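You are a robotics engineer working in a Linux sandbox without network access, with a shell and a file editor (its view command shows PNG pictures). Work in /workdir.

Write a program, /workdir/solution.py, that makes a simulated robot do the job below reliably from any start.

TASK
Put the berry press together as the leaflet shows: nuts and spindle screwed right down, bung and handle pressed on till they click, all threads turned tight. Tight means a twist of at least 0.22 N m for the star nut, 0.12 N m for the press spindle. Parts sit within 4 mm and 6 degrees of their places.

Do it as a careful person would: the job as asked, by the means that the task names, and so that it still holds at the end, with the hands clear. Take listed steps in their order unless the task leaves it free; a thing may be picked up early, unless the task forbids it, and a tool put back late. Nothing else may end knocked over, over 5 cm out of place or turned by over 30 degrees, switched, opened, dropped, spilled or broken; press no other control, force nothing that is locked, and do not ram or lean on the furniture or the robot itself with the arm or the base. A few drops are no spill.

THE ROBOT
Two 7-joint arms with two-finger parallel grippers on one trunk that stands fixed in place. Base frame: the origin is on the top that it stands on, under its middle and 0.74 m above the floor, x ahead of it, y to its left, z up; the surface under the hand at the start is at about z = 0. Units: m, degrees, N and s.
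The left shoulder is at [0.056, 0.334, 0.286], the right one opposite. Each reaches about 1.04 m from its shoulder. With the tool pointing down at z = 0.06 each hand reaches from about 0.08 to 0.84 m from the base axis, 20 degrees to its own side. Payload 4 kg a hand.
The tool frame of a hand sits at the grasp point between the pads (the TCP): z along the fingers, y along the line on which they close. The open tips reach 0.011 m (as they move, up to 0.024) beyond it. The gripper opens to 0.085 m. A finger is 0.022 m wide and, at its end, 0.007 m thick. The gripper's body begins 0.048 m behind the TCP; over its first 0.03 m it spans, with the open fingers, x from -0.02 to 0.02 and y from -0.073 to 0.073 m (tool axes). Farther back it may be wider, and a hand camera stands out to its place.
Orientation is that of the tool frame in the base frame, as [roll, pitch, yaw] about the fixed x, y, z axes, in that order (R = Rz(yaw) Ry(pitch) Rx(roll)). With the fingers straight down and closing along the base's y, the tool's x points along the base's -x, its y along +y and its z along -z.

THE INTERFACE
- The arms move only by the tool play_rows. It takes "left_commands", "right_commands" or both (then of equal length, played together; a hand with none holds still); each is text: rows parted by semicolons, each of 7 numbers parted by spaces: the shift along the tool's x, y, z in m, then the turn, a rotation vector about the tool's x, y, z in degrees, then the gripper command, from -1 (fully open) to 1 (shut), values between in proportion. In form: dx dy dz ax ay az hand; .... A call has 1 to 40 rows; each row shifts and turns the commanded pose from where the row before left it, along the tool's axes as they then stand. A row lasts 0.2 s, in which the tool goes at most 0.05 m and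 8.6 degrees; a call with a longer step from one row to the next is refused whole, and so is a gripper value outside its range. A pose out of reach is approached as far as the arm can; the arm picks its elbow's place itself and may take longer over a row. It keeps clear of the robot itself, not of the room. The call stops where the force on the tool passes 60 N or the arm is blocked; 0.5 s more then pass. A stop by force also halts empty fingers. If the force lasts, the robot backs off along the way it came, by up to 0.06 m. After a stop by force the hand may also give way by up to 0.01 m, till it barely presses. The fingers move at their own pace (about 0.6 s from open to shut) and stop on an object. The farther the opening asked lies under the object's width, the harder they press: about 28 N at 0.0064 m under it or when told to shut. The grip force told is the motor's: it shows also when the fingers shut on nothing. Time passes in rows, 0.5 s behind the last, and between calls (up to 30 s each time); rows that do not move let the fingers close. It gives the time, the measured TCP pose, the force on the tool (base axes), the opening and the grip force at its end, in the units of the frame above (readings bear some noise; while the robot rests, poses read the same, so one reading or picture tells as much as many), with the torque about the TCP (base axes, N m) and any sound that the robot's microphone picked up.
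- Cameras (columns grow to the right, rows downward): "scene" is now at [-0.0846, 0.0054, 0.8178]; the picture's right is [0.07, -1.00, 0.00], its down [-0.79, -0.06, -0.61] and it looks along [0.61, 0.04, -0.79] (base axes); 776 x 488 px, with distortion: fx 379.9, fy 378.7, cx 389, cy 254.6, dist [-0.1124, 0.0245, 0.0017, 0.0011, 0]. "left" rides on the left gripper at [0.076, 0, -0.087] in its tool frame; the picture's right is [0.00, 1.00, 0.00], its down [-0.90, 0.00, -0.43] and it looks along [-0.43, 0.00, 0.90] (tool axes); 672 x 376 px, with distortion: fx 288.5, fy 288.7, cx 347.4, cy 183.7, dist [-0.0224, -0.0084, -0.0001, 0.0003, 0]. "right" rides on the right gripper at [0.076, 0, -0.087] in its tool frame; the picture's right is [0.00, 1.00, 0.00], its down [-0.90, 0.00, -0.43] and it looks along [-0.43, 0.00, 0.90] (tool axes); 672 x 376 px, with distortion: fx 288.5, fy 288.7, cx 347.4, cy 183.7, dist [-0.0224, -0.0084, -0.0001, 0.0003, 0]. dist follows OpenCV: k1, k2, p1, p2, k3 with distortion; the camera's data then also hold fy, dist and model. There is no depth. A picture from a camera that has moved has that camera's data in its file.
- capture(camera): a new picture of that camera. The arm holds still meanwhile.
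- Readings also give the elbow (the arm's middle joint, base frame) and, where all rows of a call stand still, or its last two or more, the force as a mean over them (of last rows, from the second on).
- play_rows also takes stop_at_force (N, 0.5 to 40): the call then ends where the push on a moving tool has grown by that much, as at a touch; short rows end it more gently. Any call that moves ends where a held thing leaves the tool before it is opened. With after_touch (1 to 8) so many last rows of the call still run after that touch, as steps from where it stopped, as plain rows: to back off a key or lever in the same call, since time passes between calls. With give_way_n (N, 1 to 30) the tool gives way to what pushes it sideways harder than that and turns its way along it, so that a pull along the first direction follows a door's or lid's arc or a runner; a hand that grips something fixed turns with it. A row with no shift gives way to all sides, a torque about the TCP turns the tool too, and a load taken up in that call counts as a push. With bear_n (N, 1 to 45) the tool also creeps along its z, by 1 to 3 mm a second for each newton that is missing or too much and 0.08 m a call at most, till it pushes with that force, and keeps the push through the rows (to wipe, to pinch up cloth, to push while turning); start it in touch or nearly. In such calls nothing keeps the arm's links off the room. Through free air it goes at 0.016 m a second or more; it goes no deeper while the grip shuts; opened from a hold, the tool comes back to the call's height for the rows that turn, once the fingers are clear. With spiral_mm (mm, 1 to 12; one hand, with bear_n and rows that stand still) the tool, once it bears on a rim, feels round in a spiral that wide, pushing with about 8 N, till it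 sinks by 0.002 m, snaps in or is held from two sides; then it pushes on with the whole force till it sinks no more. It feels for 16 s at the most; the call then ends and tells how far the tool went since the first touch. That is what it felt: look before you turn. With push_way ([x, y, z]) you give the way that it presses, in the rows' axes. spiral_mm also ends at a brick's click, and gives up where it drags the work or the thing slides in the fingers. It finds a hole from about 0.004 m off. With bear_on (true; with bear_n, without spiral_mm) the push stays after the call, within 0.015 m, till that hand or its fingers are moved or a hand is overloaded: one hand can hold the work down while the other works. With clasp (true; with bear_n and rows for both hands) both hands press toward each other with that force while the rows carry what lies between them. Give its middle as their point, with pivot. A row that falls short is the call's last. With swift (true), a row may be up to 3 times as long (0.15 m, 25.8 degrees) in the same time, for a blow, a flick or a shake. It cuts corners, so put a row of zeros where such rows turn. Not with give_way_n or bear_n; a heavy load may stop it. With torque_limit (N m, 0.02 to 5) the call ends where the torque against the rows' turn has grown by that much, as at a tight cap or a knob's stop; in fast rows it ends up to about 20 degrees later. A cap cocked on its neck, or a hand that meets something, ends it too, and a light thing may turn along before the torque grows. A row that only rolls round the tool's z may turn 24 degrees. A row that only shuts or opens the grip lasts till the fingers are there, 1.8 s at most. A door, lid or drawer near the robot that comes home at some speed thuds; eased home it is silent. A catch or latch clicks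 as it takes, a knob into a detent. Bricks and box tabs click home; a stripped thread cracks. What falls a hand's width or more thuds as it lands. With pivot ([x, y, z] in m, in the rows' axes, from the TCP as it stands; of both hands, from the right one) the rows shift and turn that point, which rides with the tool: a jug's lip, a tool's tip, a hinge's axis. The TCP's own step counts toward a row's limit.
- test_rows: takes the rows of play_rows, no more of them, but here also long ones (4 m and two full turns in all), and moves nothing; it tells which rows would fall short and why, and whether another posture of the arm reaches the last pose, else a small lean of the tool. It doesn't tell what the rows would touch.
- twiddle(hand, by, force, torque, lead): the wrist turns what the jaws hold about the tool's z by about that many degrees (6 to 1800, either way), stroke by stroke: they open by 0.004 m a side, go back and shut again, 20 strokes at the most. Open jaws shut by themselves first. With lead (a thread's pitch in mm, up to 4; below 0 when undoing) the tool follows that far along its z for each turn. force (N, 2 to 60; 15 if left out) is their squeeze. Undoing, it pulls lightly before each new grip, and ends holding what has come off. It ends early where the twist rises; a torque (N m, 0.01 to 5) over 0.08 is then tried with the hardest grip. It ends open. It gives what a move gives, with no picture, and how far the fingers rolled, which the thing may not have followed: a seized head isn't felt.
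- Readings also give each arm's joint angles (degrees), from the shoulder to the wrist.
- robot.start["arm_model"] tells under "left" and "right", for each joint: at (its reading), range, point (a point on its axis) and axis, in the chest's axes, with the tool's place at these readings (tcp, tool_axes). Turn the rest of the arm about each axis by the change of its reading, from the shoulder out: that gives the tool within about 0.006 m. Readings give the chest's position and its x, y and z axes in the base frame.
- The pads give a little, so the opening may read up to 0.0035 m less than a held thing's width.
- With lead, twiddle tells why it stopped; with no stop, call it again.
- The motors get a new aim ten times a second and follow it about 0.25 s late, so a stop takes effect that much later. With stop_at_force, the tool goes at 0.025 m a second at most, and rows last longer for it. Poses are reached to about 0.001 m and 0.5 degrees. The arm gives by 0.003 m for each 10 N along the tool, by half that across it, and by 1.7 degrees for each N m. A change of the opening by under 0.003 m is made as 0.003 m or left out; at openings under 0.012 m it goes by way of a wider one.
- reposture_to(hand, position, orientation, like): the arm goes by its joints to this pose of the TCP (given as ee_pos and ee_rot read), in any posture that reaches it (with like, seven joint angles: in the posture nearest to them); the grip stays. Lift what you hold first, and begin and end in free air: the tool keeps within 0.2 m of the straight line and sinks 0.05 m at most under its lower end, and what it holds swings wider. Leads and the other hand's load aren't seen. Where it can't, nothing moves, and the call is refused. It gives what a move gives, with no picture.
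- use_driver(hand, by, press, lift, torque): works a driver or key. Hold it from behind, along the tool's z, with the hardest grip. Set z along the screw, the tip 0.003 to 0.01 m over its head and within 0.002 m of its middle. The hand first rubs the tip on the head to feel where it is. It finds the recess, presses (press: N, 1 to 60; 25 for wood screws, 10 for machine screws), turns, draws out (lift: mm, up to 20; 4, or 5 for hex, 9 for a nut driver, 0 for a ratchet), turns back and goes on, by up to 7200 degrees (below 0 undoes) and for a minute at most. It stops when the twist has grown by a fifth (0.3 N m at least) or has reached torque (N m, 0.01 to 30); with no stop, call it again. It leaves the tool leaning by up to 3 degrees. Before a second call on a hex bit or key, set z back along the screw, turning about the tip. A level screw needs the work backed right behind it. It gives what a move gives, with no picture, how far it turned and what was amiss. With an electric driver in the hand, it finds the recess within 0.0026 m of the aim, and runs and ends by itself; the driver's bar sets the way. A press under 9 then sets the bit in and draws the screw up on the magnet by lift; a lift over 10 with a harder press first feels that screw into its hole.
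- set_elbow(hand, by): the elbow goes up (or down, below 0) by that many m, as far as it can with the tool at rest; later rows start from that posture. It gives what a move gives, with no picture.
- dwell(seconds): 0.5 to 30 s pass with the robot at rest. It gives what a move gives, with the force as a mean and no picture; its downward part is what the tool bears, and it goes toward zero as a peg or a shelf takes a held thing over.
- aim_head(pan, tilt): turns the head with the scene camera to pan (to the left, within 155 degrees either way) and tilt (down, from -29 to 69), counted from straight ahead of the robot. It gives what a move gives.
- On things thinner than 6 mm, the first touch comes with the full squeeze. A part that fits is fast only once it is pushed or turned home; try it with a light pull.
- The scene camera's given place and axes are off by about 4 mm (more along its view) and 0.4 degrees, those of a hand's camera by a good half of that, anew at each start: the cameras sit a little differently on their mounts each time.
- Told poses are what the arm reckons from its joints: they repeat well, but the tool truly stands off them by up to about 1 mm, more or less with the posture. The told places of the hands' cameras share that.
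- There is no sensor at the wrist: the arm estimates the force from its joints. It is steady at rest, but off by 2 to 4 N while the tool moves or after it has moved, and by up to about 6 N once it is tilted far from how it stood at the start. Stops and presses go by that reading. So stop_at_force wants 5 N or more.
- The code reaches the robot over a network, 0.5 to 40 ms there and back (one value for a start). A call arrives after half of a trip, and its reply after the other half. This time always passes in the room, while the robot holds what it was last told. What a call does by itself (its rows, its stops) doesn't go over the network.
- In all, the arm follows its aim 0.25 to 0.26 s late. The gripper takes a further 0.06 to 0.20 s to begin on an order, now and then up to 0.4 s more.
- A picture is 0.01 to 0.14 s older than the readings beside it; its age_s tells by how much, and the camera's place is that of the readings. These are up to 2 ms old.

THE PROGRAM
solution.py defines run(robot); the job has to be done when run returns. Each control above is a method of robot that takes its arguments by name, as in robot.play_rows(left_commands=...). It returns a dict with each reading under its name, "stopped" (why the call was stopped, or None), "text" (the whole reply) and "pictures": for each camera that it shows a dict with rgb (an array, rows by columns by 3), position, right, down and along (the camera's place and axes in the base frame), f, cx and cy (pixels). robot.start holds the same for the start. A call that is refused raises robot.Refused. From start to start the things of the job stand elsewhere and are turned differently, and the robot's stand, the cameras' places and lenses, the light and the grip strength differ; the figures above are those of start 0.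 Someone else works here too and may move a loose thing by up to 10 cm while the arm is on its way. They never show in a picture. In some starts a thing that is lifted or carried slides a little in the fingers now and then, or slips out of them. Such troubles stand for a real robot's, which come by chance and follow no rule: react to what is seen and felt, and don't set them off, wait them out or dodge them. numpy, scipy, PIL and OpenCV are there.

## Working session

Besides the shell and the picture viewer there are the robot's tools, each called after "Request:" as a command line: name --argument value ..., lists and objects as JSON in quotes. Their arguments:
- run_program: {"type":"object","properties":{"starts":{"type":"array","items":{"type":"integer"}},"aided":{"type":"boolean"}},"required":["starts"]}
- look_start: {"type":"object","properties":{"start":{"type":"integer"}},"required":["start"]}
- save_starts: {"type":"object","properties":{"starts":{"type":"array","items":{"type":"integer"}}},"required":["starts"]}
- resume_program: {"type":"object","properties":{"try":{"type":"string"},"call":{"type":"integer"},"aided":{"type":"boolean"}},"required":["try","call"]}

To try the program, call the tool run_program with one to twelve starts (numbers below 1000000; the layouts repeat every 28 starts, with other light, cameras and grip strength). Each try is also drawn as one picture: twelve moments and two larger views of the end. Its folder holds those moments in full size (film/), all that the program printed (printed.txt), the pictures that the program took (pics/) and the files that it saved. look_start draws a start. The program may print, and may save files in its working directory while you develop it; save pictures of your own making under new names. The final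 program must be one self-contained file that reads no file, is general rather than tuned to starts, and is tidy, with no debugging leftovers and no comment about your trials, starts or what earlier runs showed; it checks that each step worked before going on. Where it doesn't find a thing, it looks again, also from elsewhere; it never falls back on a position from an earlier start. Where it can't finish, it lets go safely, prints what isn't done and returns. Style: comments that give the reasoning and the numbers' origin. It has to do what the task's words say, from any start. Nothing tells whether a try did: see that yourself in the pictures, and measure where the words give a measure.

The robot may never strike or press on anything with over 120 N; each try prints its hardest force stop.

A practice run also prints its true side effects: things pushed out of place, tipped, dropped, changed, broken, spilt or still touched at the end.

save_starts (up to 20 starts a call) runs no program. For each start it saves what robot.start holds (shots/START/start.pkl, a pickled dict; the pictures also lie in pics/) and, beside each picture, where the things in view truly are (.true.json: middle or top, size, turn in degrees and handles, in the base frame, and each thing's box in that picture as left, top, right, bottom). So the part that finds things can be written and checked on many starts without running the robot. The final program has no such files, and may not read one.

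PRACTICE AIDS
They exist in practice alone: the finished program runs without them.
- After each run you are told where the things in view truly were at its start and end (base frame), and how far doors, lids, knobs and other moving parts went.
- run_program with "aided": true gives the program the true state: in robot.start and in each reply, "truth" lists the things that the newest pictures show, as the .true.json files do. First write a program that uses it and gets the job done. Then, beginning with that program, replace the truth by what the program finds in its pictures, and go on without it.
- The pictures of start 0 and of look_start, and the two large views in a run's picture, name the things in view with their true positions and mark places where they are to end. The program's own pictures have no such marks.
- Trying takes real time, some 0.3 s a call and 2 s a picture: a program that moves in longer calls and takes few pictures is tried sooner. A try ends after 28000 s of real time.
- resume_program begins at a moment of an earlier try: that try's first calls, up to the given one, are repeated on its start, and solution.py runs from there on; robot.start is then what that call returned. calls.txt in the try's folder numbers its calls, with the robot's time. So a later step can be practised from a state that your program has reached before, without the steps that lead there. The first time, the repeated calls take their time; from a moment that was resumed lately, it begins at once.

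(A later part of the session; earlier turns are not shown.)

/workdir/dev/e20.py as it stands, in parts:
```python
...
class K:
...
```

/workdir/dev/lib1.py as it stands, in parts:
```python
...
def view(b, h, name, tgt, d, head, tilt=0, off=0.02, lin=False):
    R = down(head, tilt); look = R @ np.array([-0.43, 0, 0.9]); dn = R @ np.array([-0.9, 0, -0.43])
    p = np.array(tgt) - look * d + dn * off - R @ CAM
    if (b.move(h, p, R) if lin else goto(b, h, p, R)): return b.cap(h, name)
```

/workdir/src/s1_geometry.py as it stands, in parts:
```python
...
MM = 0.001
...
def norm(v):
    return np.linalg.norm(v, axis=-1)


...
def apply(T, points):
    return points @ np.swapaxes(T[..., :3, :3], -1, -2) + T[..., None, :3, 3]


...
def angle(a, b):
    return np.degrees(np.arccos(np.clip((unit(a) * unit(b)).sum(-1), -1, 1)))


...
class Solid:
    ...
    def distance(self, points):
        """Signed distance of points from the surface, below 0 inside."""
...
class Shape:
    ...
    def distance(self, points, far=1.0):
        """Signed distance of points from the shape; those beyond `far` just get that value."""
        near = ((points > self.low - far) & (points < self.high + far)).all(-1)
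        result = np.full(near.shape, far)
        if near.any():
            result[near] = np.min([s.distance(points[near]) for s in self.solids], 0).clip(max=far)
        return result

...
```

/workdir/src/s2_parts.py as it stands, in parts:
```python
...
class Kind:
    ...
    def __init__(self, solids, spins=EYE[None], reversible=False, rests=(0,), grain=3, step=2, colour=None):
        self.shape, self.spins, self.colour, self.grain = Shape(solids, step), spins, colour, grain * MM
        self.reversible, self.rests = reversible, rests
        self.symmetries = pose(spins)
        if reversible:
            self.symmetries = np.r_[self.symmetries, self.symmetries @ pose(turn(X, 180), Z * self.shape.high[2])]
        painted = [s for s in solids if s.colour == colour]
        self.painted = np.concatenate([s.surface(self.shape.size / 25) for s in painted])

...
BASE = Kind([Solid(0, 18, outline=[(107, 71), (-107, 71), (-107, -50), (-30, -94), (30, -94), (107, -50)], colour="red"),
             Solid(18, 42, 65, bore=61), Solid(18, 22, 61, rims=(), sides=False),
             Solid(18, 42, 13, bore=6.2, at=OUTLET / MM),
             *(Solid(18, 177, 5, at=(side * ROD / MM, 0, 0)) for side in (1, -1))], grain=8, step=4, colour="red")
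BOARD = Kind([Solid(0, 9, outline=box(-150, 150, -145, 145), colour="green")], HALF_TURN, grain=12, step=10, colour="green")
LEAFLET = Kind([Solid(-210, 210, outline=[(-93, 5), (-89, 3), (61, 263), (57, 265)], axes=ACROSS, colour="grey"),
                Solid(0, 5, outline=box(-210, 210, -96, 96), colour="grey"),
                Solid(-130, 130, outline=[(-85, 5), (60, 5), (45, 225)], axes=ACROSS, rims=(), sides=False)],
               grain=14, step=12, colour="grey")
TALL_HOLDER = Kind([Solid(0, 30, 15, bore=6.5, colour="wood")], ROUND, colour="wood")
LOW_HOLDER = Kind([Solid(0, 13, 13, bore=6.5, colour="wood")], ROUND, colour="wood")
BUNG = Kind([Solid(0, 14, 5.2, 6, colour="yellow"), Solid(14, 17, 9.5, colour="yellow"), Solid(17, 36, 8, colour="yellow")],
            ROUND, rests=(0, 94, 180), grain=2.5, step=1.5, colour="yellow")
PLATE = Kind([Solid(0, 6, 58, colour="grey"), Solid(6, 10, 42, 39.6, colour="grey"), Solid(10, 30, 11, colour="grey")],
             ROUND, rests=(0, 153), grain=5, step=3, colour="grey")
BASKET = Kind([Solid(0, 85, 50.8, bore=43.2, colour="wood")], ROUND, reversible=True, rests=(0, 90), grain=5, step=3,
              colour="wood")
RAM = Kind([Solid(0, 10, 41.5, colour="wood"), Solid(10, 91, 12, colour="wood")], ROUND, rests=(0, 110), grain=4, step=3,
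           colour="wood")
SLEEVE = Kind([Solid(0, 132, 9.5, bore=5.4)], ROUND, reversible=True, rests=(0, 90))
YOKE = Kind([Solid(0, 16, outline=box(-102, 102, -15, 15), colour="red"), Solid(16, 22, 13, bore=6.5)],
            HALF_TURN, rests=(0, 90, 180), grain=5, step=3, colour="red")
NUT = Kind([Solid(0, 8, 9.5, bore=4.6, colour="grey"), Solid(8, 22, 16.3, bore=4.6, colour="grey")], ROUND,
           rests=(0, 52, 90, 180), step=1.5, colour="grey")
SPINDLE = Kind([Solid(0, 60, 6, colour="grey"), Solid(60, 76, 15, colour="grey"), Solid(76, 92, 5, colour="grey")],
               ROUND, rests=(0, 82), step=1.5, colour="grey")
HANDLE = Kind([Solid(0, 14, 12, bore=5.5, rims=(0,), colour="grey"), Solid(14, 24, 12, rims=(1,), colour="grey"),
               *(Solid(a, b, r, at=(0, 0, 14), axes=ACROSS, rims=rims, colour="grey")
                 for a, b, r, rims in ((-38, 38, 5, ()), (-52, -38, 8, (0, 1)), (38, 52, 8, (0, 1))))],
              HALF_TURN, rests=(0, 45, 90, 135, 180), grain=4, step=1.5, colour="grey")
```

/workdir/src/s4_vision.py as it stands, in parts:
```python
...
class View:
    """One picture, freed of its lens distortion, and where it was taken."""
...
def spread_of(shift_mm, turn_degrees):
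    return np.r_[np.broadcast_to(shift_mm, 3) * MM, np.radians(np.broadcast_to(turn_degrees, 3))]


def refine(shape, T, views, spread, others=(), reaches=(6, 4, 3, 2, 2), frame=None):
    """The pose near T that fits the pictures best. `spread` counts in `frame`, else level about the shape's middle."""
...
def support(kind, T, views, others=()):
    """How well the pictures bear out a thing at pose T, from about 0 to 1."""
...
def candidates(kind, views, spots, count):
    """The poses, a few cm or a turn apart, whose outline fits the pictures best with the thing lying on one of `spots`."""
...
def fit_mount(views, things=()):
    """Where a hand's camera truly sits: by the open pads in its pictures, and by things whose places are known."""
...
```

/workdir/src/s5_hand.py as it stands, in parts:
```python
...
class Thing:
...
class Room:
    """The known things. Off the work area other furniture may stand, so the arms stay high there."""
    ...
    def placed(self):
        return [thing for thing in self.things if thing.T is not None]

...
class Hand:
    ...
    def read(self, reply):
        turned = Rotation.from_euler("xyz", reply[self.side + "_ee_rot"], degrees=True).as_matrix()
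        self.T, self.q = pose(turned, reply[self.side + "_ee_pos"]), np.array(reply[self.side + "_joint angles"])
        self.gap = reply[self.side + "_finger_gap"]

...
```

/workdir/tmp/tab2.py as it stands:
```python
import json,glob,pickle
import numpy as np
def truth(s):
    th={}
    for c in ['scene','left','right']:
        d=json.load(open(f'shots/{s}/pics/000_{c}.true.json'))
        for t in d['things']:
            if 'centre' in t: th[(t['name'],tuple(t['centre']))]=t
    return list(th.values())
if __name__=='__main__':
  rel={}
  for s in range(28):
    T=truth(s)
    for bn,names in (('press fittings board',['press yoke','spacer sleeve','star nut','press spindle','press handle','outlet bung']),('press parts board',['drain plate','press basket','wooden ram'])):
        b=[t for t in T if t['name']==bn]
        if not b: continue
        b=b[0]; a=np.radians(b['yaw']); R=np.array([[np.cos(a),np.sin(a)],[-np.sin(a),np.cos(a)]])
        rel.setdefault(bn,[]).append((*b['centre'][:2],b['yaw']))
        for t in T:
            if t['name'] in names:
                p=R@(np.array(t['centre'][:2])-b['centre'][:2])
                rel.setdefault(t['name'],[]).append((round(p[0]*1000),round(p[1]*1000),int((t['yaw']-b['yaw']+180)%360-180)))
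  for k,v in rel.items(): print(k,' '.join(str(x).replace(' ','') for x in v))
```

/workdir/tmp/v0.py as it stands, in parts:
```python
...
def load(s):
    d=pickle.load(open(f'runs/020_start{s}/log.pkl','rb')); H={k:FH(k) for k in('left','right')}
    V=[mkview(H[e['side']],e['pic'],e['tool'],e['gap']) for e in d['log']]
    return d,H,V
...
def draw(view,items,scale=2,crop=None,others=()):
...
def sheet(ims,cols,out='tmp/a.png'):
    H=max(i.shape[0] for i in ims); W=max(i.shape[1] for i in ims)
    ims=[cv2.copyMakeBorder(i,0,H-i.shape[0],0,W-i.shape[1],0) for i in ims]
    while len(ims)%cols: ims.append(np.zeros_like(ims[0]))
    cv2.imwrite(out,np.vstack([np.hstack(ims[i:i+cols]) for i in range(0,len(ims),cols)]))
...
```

```bash
cd /workdir && cat > src/s6_find.py <<'E'


# ---------------------------------------------------------------------------------------------------
# Finding things.

def spots_for(room, thing, centre, radius):
    """Places one grain apart where the thing could lie, at the height of the board or table there."""
    grain = thing.kind.grain
    offsets = np.mgrid[-radius:radius:grain, -radius:radius:grain, 0:1].reshape(3, -1).T
    spots = offsets[norm(offsets) < radius] + np.multiply(centre, (1, 1, 0))
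    taken = room.area.distance(spots) > 0
    for other in room.placed():
        if other.kind is BOARD and thing.kind is not BOARD:
            spots[other.distance(spots, 0.001) <= 0, 2] = BOARD.shape.high[2]
        elif other is not thing:
            taken |= other.distance(spots + Z * 0.003, 0.001) < 0
    return spots[~taken]


def fit_lying(room, thing, T, views):
    """(support, pose) of a thing that lies near T. It is taken to lie flat unless a tilt fits clearly better."""
    others = [(other.shape, other.T) for other in room.placed() if other is not thing and other.kind is not BOARD]
    grain, flat = thing.kind.grain / MM, thing.kind.flat
    reach = max(round(1.2 * thing.kind.grain * view.K[0, 0] / norm(view.T[:3, 3] - T[:3, 3])) for view in views)
    fits = []
    for handicap, rise, tilt in ((0, 0.3, 0.2), (0.04, 4, 8))[:1 if flat else 2]:
        spread = spread_of((2 * grain, 2 * grain, rise), (tilt, tilt, 15))
        T = refine(thing.shape, T, views, spread, others, (reach + 2, reach + 1, 3, 2))
        fits.append((support(thing.kind, T, views, others) - handicap, T))
    return max(fits, key=lambda fit: fit[0])


def search(room, thing, views, spots):
    """(support, pose) of the best place for a thing among the spots."""
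    fits = [(0.0, None)]
    for T in candidates(thing.kind, views, spots, 5):
        score, T = fit_lying(room, thing, T, views)
        points = apply(T, thing.shape.points)
        # A thing can't lie where another already is.
        if all((other.distance(points, 0.001) < 0).mean() < 0.15 for other in room.placed()
               if other is not thing and (other.kind is BOARD) == (thing.kind is BOARD)):
            fits.append((score, T))
    return sorted(fits, key=lambda fit: -fit[0])
E
python - <<'E'
s=open('/workdir/src/s2_parts.py').read()
s=s.replace("self.reversible, self.rests = reversible, rests","self.reversible, self.rests, self.flat = reversible, rests, rests == (0,)")
open('/workdir/src/s2_parts.py','w').write(s)
E
cat > tmp/v6.py <<'E'
exec(open('tmp/v0.py').read())
PARTS=[('press basket',BASKET),('drain plate',PLATE),('wooden ram',RAM),('press yoke',YOKE),('spacer sleeve',SLEEVE),('spacer sleeve',SLEEVE),('press handle',HANDLE),('press spindle',SPINDLE),('star nut',NUT),('star nut',NUT),('outlet bung',BUNG),('tall',TALL_HOLDER),('low',LOW_HOLDER)]
for s in map(int,sys.argv[1:]):
    d,H,V=load(s); TR=[t for t in truth(s) if 'centre' in t]; TR=d['truth']+[t for e in d['log'] for t in e['truth'] if 'centre' in t]
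    for k,h in H.items(): h.mount=fit_mount([v for v in V if v.hand is h])
    room=Room(); S=[View(d['scene']),View(d['end']['pictures']['scene'])]
    def go(n,kind,views,spots):
        th=Thing(n,kind); t0=time.time(); F=search(room,th,views,spots(th)); out=[]
        for sc,T in F[:-1]:
            m=apply(T,kind.shape.middle)[0]; c=[t for t in TR if n in t['name']]
            if c:
                t=min(c,key=lambda t:norm(m-t['centre'])); out.append(f"{sc:.2f}/{norm((m-t['centre'])[:2])*1e3:.0f},{(m-t['centre'])[2]*1e3:.0f}/{angle(T[:3,2],Z)-t['tilt']:.0f}")
            else: out.append(f'{sc:.2f}')
        th.T=F[0][1]; room.things.append(th); print(s,f'{n:16s} {time.time()-t0:.1f}s',*out); return th
    for n,kind in (('leaflet',LEAFLET),('base',BASE),('board',BOARD),('board',BOARD)):
        go(n,kind,S[1:]+V[::3],lambda th:spots_for(room,th,(.5,0,0),.6))
    B=sorted([t for t in room.things if t.kind is BOARD],key=lambda t:t.T[1,3])
    for i,(n,kind) in enumerate(PARTS):
        b,views=(B[0],V[6:9]) if i<3 else (B[1],V[:3])
        go(n,kind,views,lambda th:spots_for(room,th,b.T[:3,3],.27))
    pickle.dump(dict(things=[(t.name,t.T) for t in room.things],mount={k:h.mount for k,h in H.items()}),open(f'tmp/found{s}.pkl','wb'))
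    it=[(t.shape,t.T) for t in room.placed()]
    sheet([draw(v,it,1.4) for v in V[:3]+V[6:9]],2,f'tmp/f{s}.png')
E
python tmp/v6.py 1
```

```text
1 leaflet          3.1s 0.43/4,-0/0 0.42/2,-0/0 0.41/11,-0/0 0.32/57,-0/0 0.31/114,-0/0
1 base             3.9s 0.52/7,-1/0 0.39/30,-1/0 0.37/8,-0/0 0.35/4,-1/0 0.31/10,-1/0
1 board            1.0s 0.45/2,-16/0 0.44/1,-1/0 0.43/1,-16/0 0.43/7,-16/0 0.38/7,-1/0
1 board            0.7s 0.44/1,-1/0 0.42/0,-1/0 0.38/7,-1/0 0.24/9,-0/0 0.13/18,-0/0
1 press basket     2.1s 0.48/206,-2/87 0.45/207,-5/87 0.43/207,-2/87 0.40/342,-3/88 0.40/209,-5/87
1 drain plate      1.8s 0.75/0,-0/0 0.41/4,3/153 0.40/3,3/153 0.38/1,3/153 0.36/3,3/153
1 wooden ram       4.2s 0.70/1,-0/0 0.70/1,-0/0 0.17/139,-28/110 0.07/197,-28/110 0.06/196,-28/110
1 press yoke       2.4s 0.73/1,-10/179 0.70/1,-4/0 0.63/19,-10/179 0.61/27,-10/179 0.60/21,-10/179
1 spacer sleeve    5.2s 0.50/1,-3/0 0.50/1,-6/0 0.44/7,-9/0 0.38/1,-10/5 0.26/2,-66/90
1 spacer sleeve    5.0s 0.50/1,-6/0 0.44/7,-9/0 0.38/1,-10/5 0.29/3,-66/90
1 press handle     3.9s 0.43/2,-4/1 0.37/2,-0/180 0.33/2,-0/90 0.31/2,-4/4 0.29/3,-0/90
1 press spindle    2.2s 0.24/5,-5/-3 0.23/7,-8/0 0.21/3,-5/0 0.10/176,-8/0 0.06/184,-8/-0
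1 star nut         1.8s 0.52/1,-4/2 0.48/1,-3/4 0.33/2,3/177 0.32/3,4/177 0.31/5,3/52
1 star nut         1.5s 0.48/1,-3/4 0.32/3,4/177 0.31/5,3/52
1 outlet bung      0.9s 0.33/2,-3/0 0.33/2,-3/0 0.20/16,0/1 0.19/9,4/-90 0.14/4,0/1
1 tall             0.5s 0.51 0.22 0.21 0.20 0.18Traceback (most recent call last):
  File "/workdir/tmp/v6.py", line 20, in <module>
    go(n,kind,views,lambda th:spots_for(room,th,b.T[:3,3],.27))
    ~~^^^^^^^^^^^^^^^^^^^^^^^^^^^^^^^^^^^^^^^^^^^^^^^^^^^^^^^^^
  File "/workdir/tmp/v6.py", line 12, in go
    t=min(c,key=lambda t:norm(m-t['centre'])); out.append(f"{sc:.2f}/{norm((m-t['centre'])[:2])*1e3:.0f},{(m-t['centre'])[2]*1e3:.0f}/{angle(T[:3,2],Z)-t['tilt']:.0f}")
                                                                                                                                                        ~^^^^^^^^
KeyError: 'tilt'
```

```bash
cd /workdir && sed -i "s/c=\[t for t in TR if n in t\['name'\]\]/c=[t for t in TR if n in t['name'] and 'tilt' in t]/" tmp/v6.py && python - <<'E'
s=open('/workdir/src/s6_find.py').read()
s=s.replace("spots[other.distance(spots, 0.001) <= 0, 2]","spots[other.distance(spots + Z * 0.003, 0.001) < 0, 2]")
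open('/workdir/src/s6_find.py','w').write(s)
E
python tmp/v6.py 1
```

```text
1 leaflet          3.2s 0.43/4,-0/0 0.42/2,-0/0 0.41/11,-0/0 0.32/57,-0/0 0.31/114,-0/0
1 base             4.1s 0.52/7,-1/0 0.39/30,-1/0 0.37/8,-0/0 0.35/4,-1/0 0.31/10,-1/0
1 board            1.0s 0.45/2,-16/0 0.44/1,-1/0 0.43/1,-16/0 0.43/7,-16/0 0.38/7,-1/0
1 board            0.7s 0.44/1,-1/0 0.42/0,-1/0 0.38/7,-1/0 0.24/9,-0/0 0.13/18,-0/0
1 press basket     1.9s 0.48/206,-2/87 0.45/207,-5/87 0.43/207,-2/87 0.40/342,-3/88 0.40/209,-5/87
1 drain plate      1.6s 0.75/0,-0/0 0.41/4,3/153 0.40/3,3/153 0.38/1,3/153 0.36/3,3/153
1 wooden ram       3.8s 0.70/1,-0/0 0.70/1,-0/0 0.15/256,-19/110 0.07/197,-28/110 0.06/196,-28/110
1 press yoke       2.2s 0.73/1,-10/179 0.70/1,-4/0 0.63/19,-10/179 0.61/27,-10/179 0.60/21,-10/179
1 spacer sleeve    4.8s 0.61/1,-2/0 0.52/1,-2/0 0.32/19,0/0 0.30/20,-0/0
1 spacer sleeve    4.5s 0.55/1,-3/0 0.09/19,0/0
1 press handle     3.7s 0.43/2,-4/1 0.37/2,-0/180 0.33/2,-0/90 0.31/2,-4/4 0.29/3,-0/90
1 press spindle    2.2s 0.29/2,1/0 0.27/2,-2/3 0.19/3,-3/-2 0.10/176,-8/0 0.06/184,-8/-0
1 star nut         1.8s 0.52/1,-4/2 0.48/1,-3/4 0.33/2,3/177 0.32/3,4/177 0.31/5,3/52
1 star nut         1.5s 0.48/1,-3/4 0.32/3,4/177 0.31/5,3/52
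1 outlet bung      0.9s 0.33/2,-3/0 0.33/2,-3/0 0.20/16,0/1 0.19/9,4/-90 0.14/4,0/1
1 tall             0.5s 0.59 0.24 0.18 0.09 0.03
1 low              0.4s 0.64 0.14 0.12
```

View /workdir/tmp/f1.png

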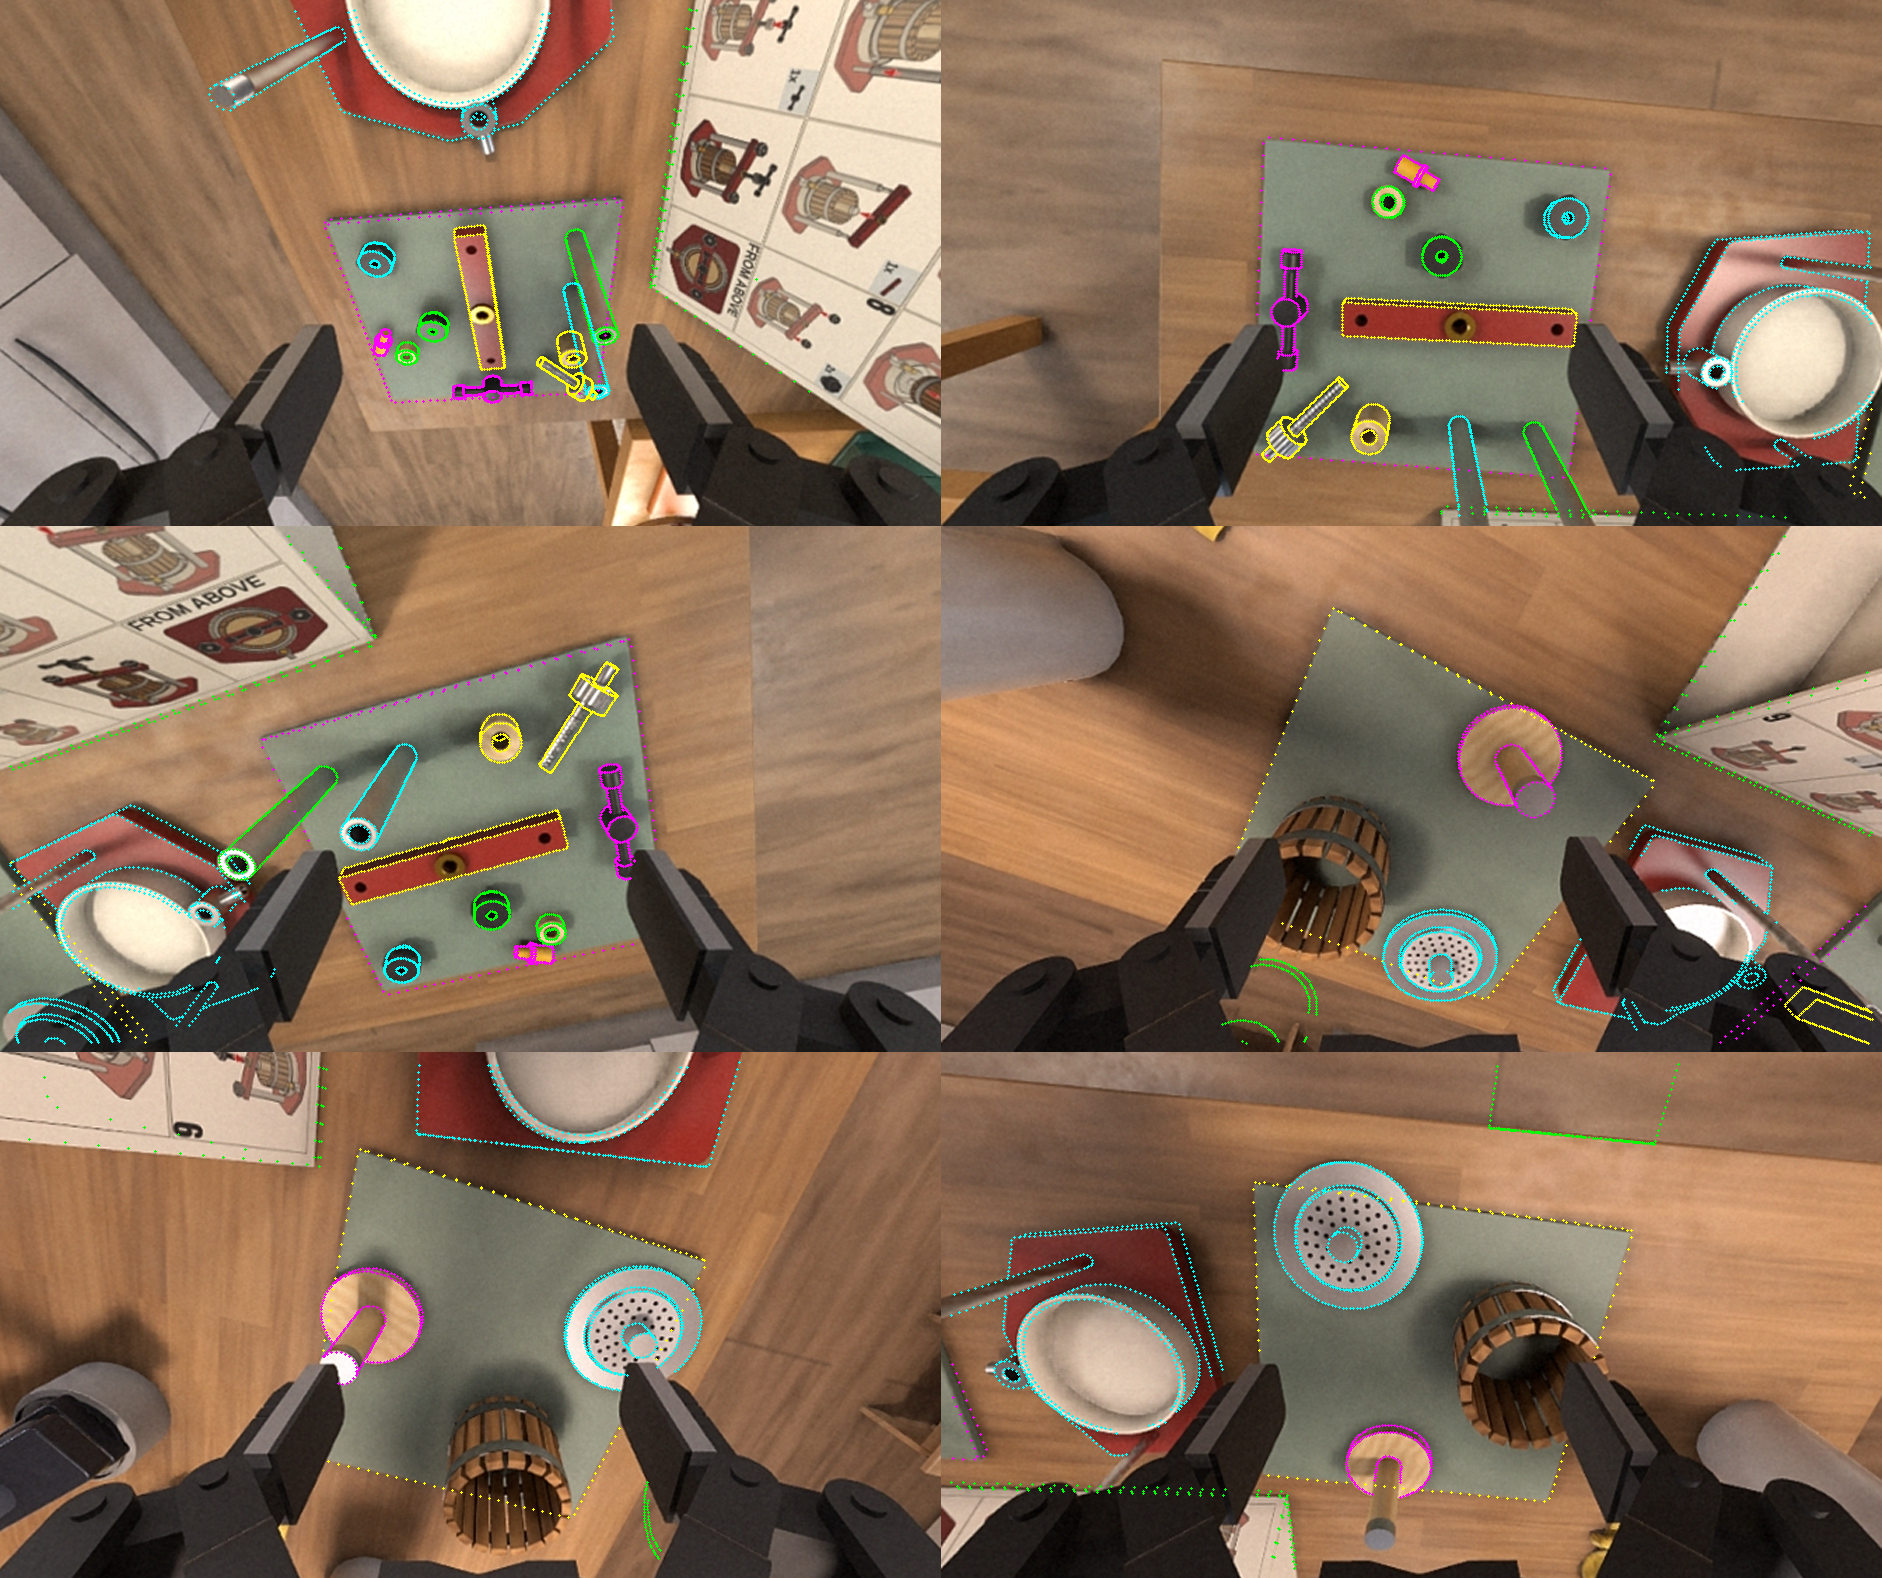

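```bash
cd /workdir && ls runs/01[1-8]_start0/*.pkl | sed 's/runs.//; s/_start0//' | tr '\n' ' '
```

```text
011/bung_held.pkl 011/bungho0.pkl 011/bungho1.pkl 011/bungho2.pkl 011/ins0.pkl 011/ins1.pkl 011/ins2.pkl 012/basket_above.pkl 012/basket_done.pkl 012/basket_held.pkl 012/plate_above.pkl 012/plate_done.pkl 012/plate_held.pkl 012/ram_above.pkl 012/ram_done.pkl 012/ram_held.pkl 012/sl1_above.pkl 012/sl1_done.pkl 012/sl1_held.pkl 013/nut1_above.pkl 013/nut1_held.pkl 013/nut1_touch.pkl 013/nut1_tw0.pkl 013/nut1_tw1.pkl 013/nut1_tw2.pkl 013/nut1_tw3.pkl 013/nut1_tw4.pkl 013/nut1_tw5.pkl 013/sl2_above.pkl 013/sl2_done.pkl 013/sl2_held.pkl 013/yoke_above.pkl 013/yoke_done.pkl 013/yoke_held.pkl 014/nut1_tw0.pkl 014/nut2_above.pkl 014/nut2_end.pkl 014/nut2_held.pkl 015/sp_above.pkl 015/sp_held.pkl 015/sp_touch.pkl 015/sp_tw0.pkl 015/sp_tw1.pkl 015/sp_tw2.pkl 015/spho0.pkl 015/spho1.pkl 015/spho2.pkl 016/handle_above.pkl 016/handle_done.pkl 016/handle_held.pkl 016/handle_in.pkl 016/handle_touch.pkl 016/sp_end.pkl 016/sp_top.pkl 017/h0.pkl 017/h1.pkl 017/h2.pkl 017/handle_above.pkl 017/handle_done.pkl 017/handle_in.pkl 017/handle_touch.pkl 018/above.pkl 018/handle_done.pkl 018/in.pkl 018/touch.pkl 
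```

```bash
cd /workdir && cat > tmp/cl.py <<'E'
exec(open('tmp/v0.py').read())
ims=[]
for n in sys.argv[1:]:
    r,n=n.split('/'); d=pickle.load(open(f'runs/{r}_start0/{n}.pkl','rb'))
    im=cv2.resize(d['pic']['rgb'][:,100:600,::-1],None,fx=1.25,fy=1.25,interpolation=cv2.INTER_CUBIC); cv2.putText(im,n,(4,14),0,.5,(0,255,255)); ims.append(im)
sheet(ims,3)
E
python tmp/cl.py 011/bung_held 011/ins0 012/plate_above 012/basket_above 012/ram_above 012/sl1_above 013/yoke_above 013/nut1_above 015/sp_held 015/sp_above 016/handle_above 018/handle_done
```

```text
(no output)
```

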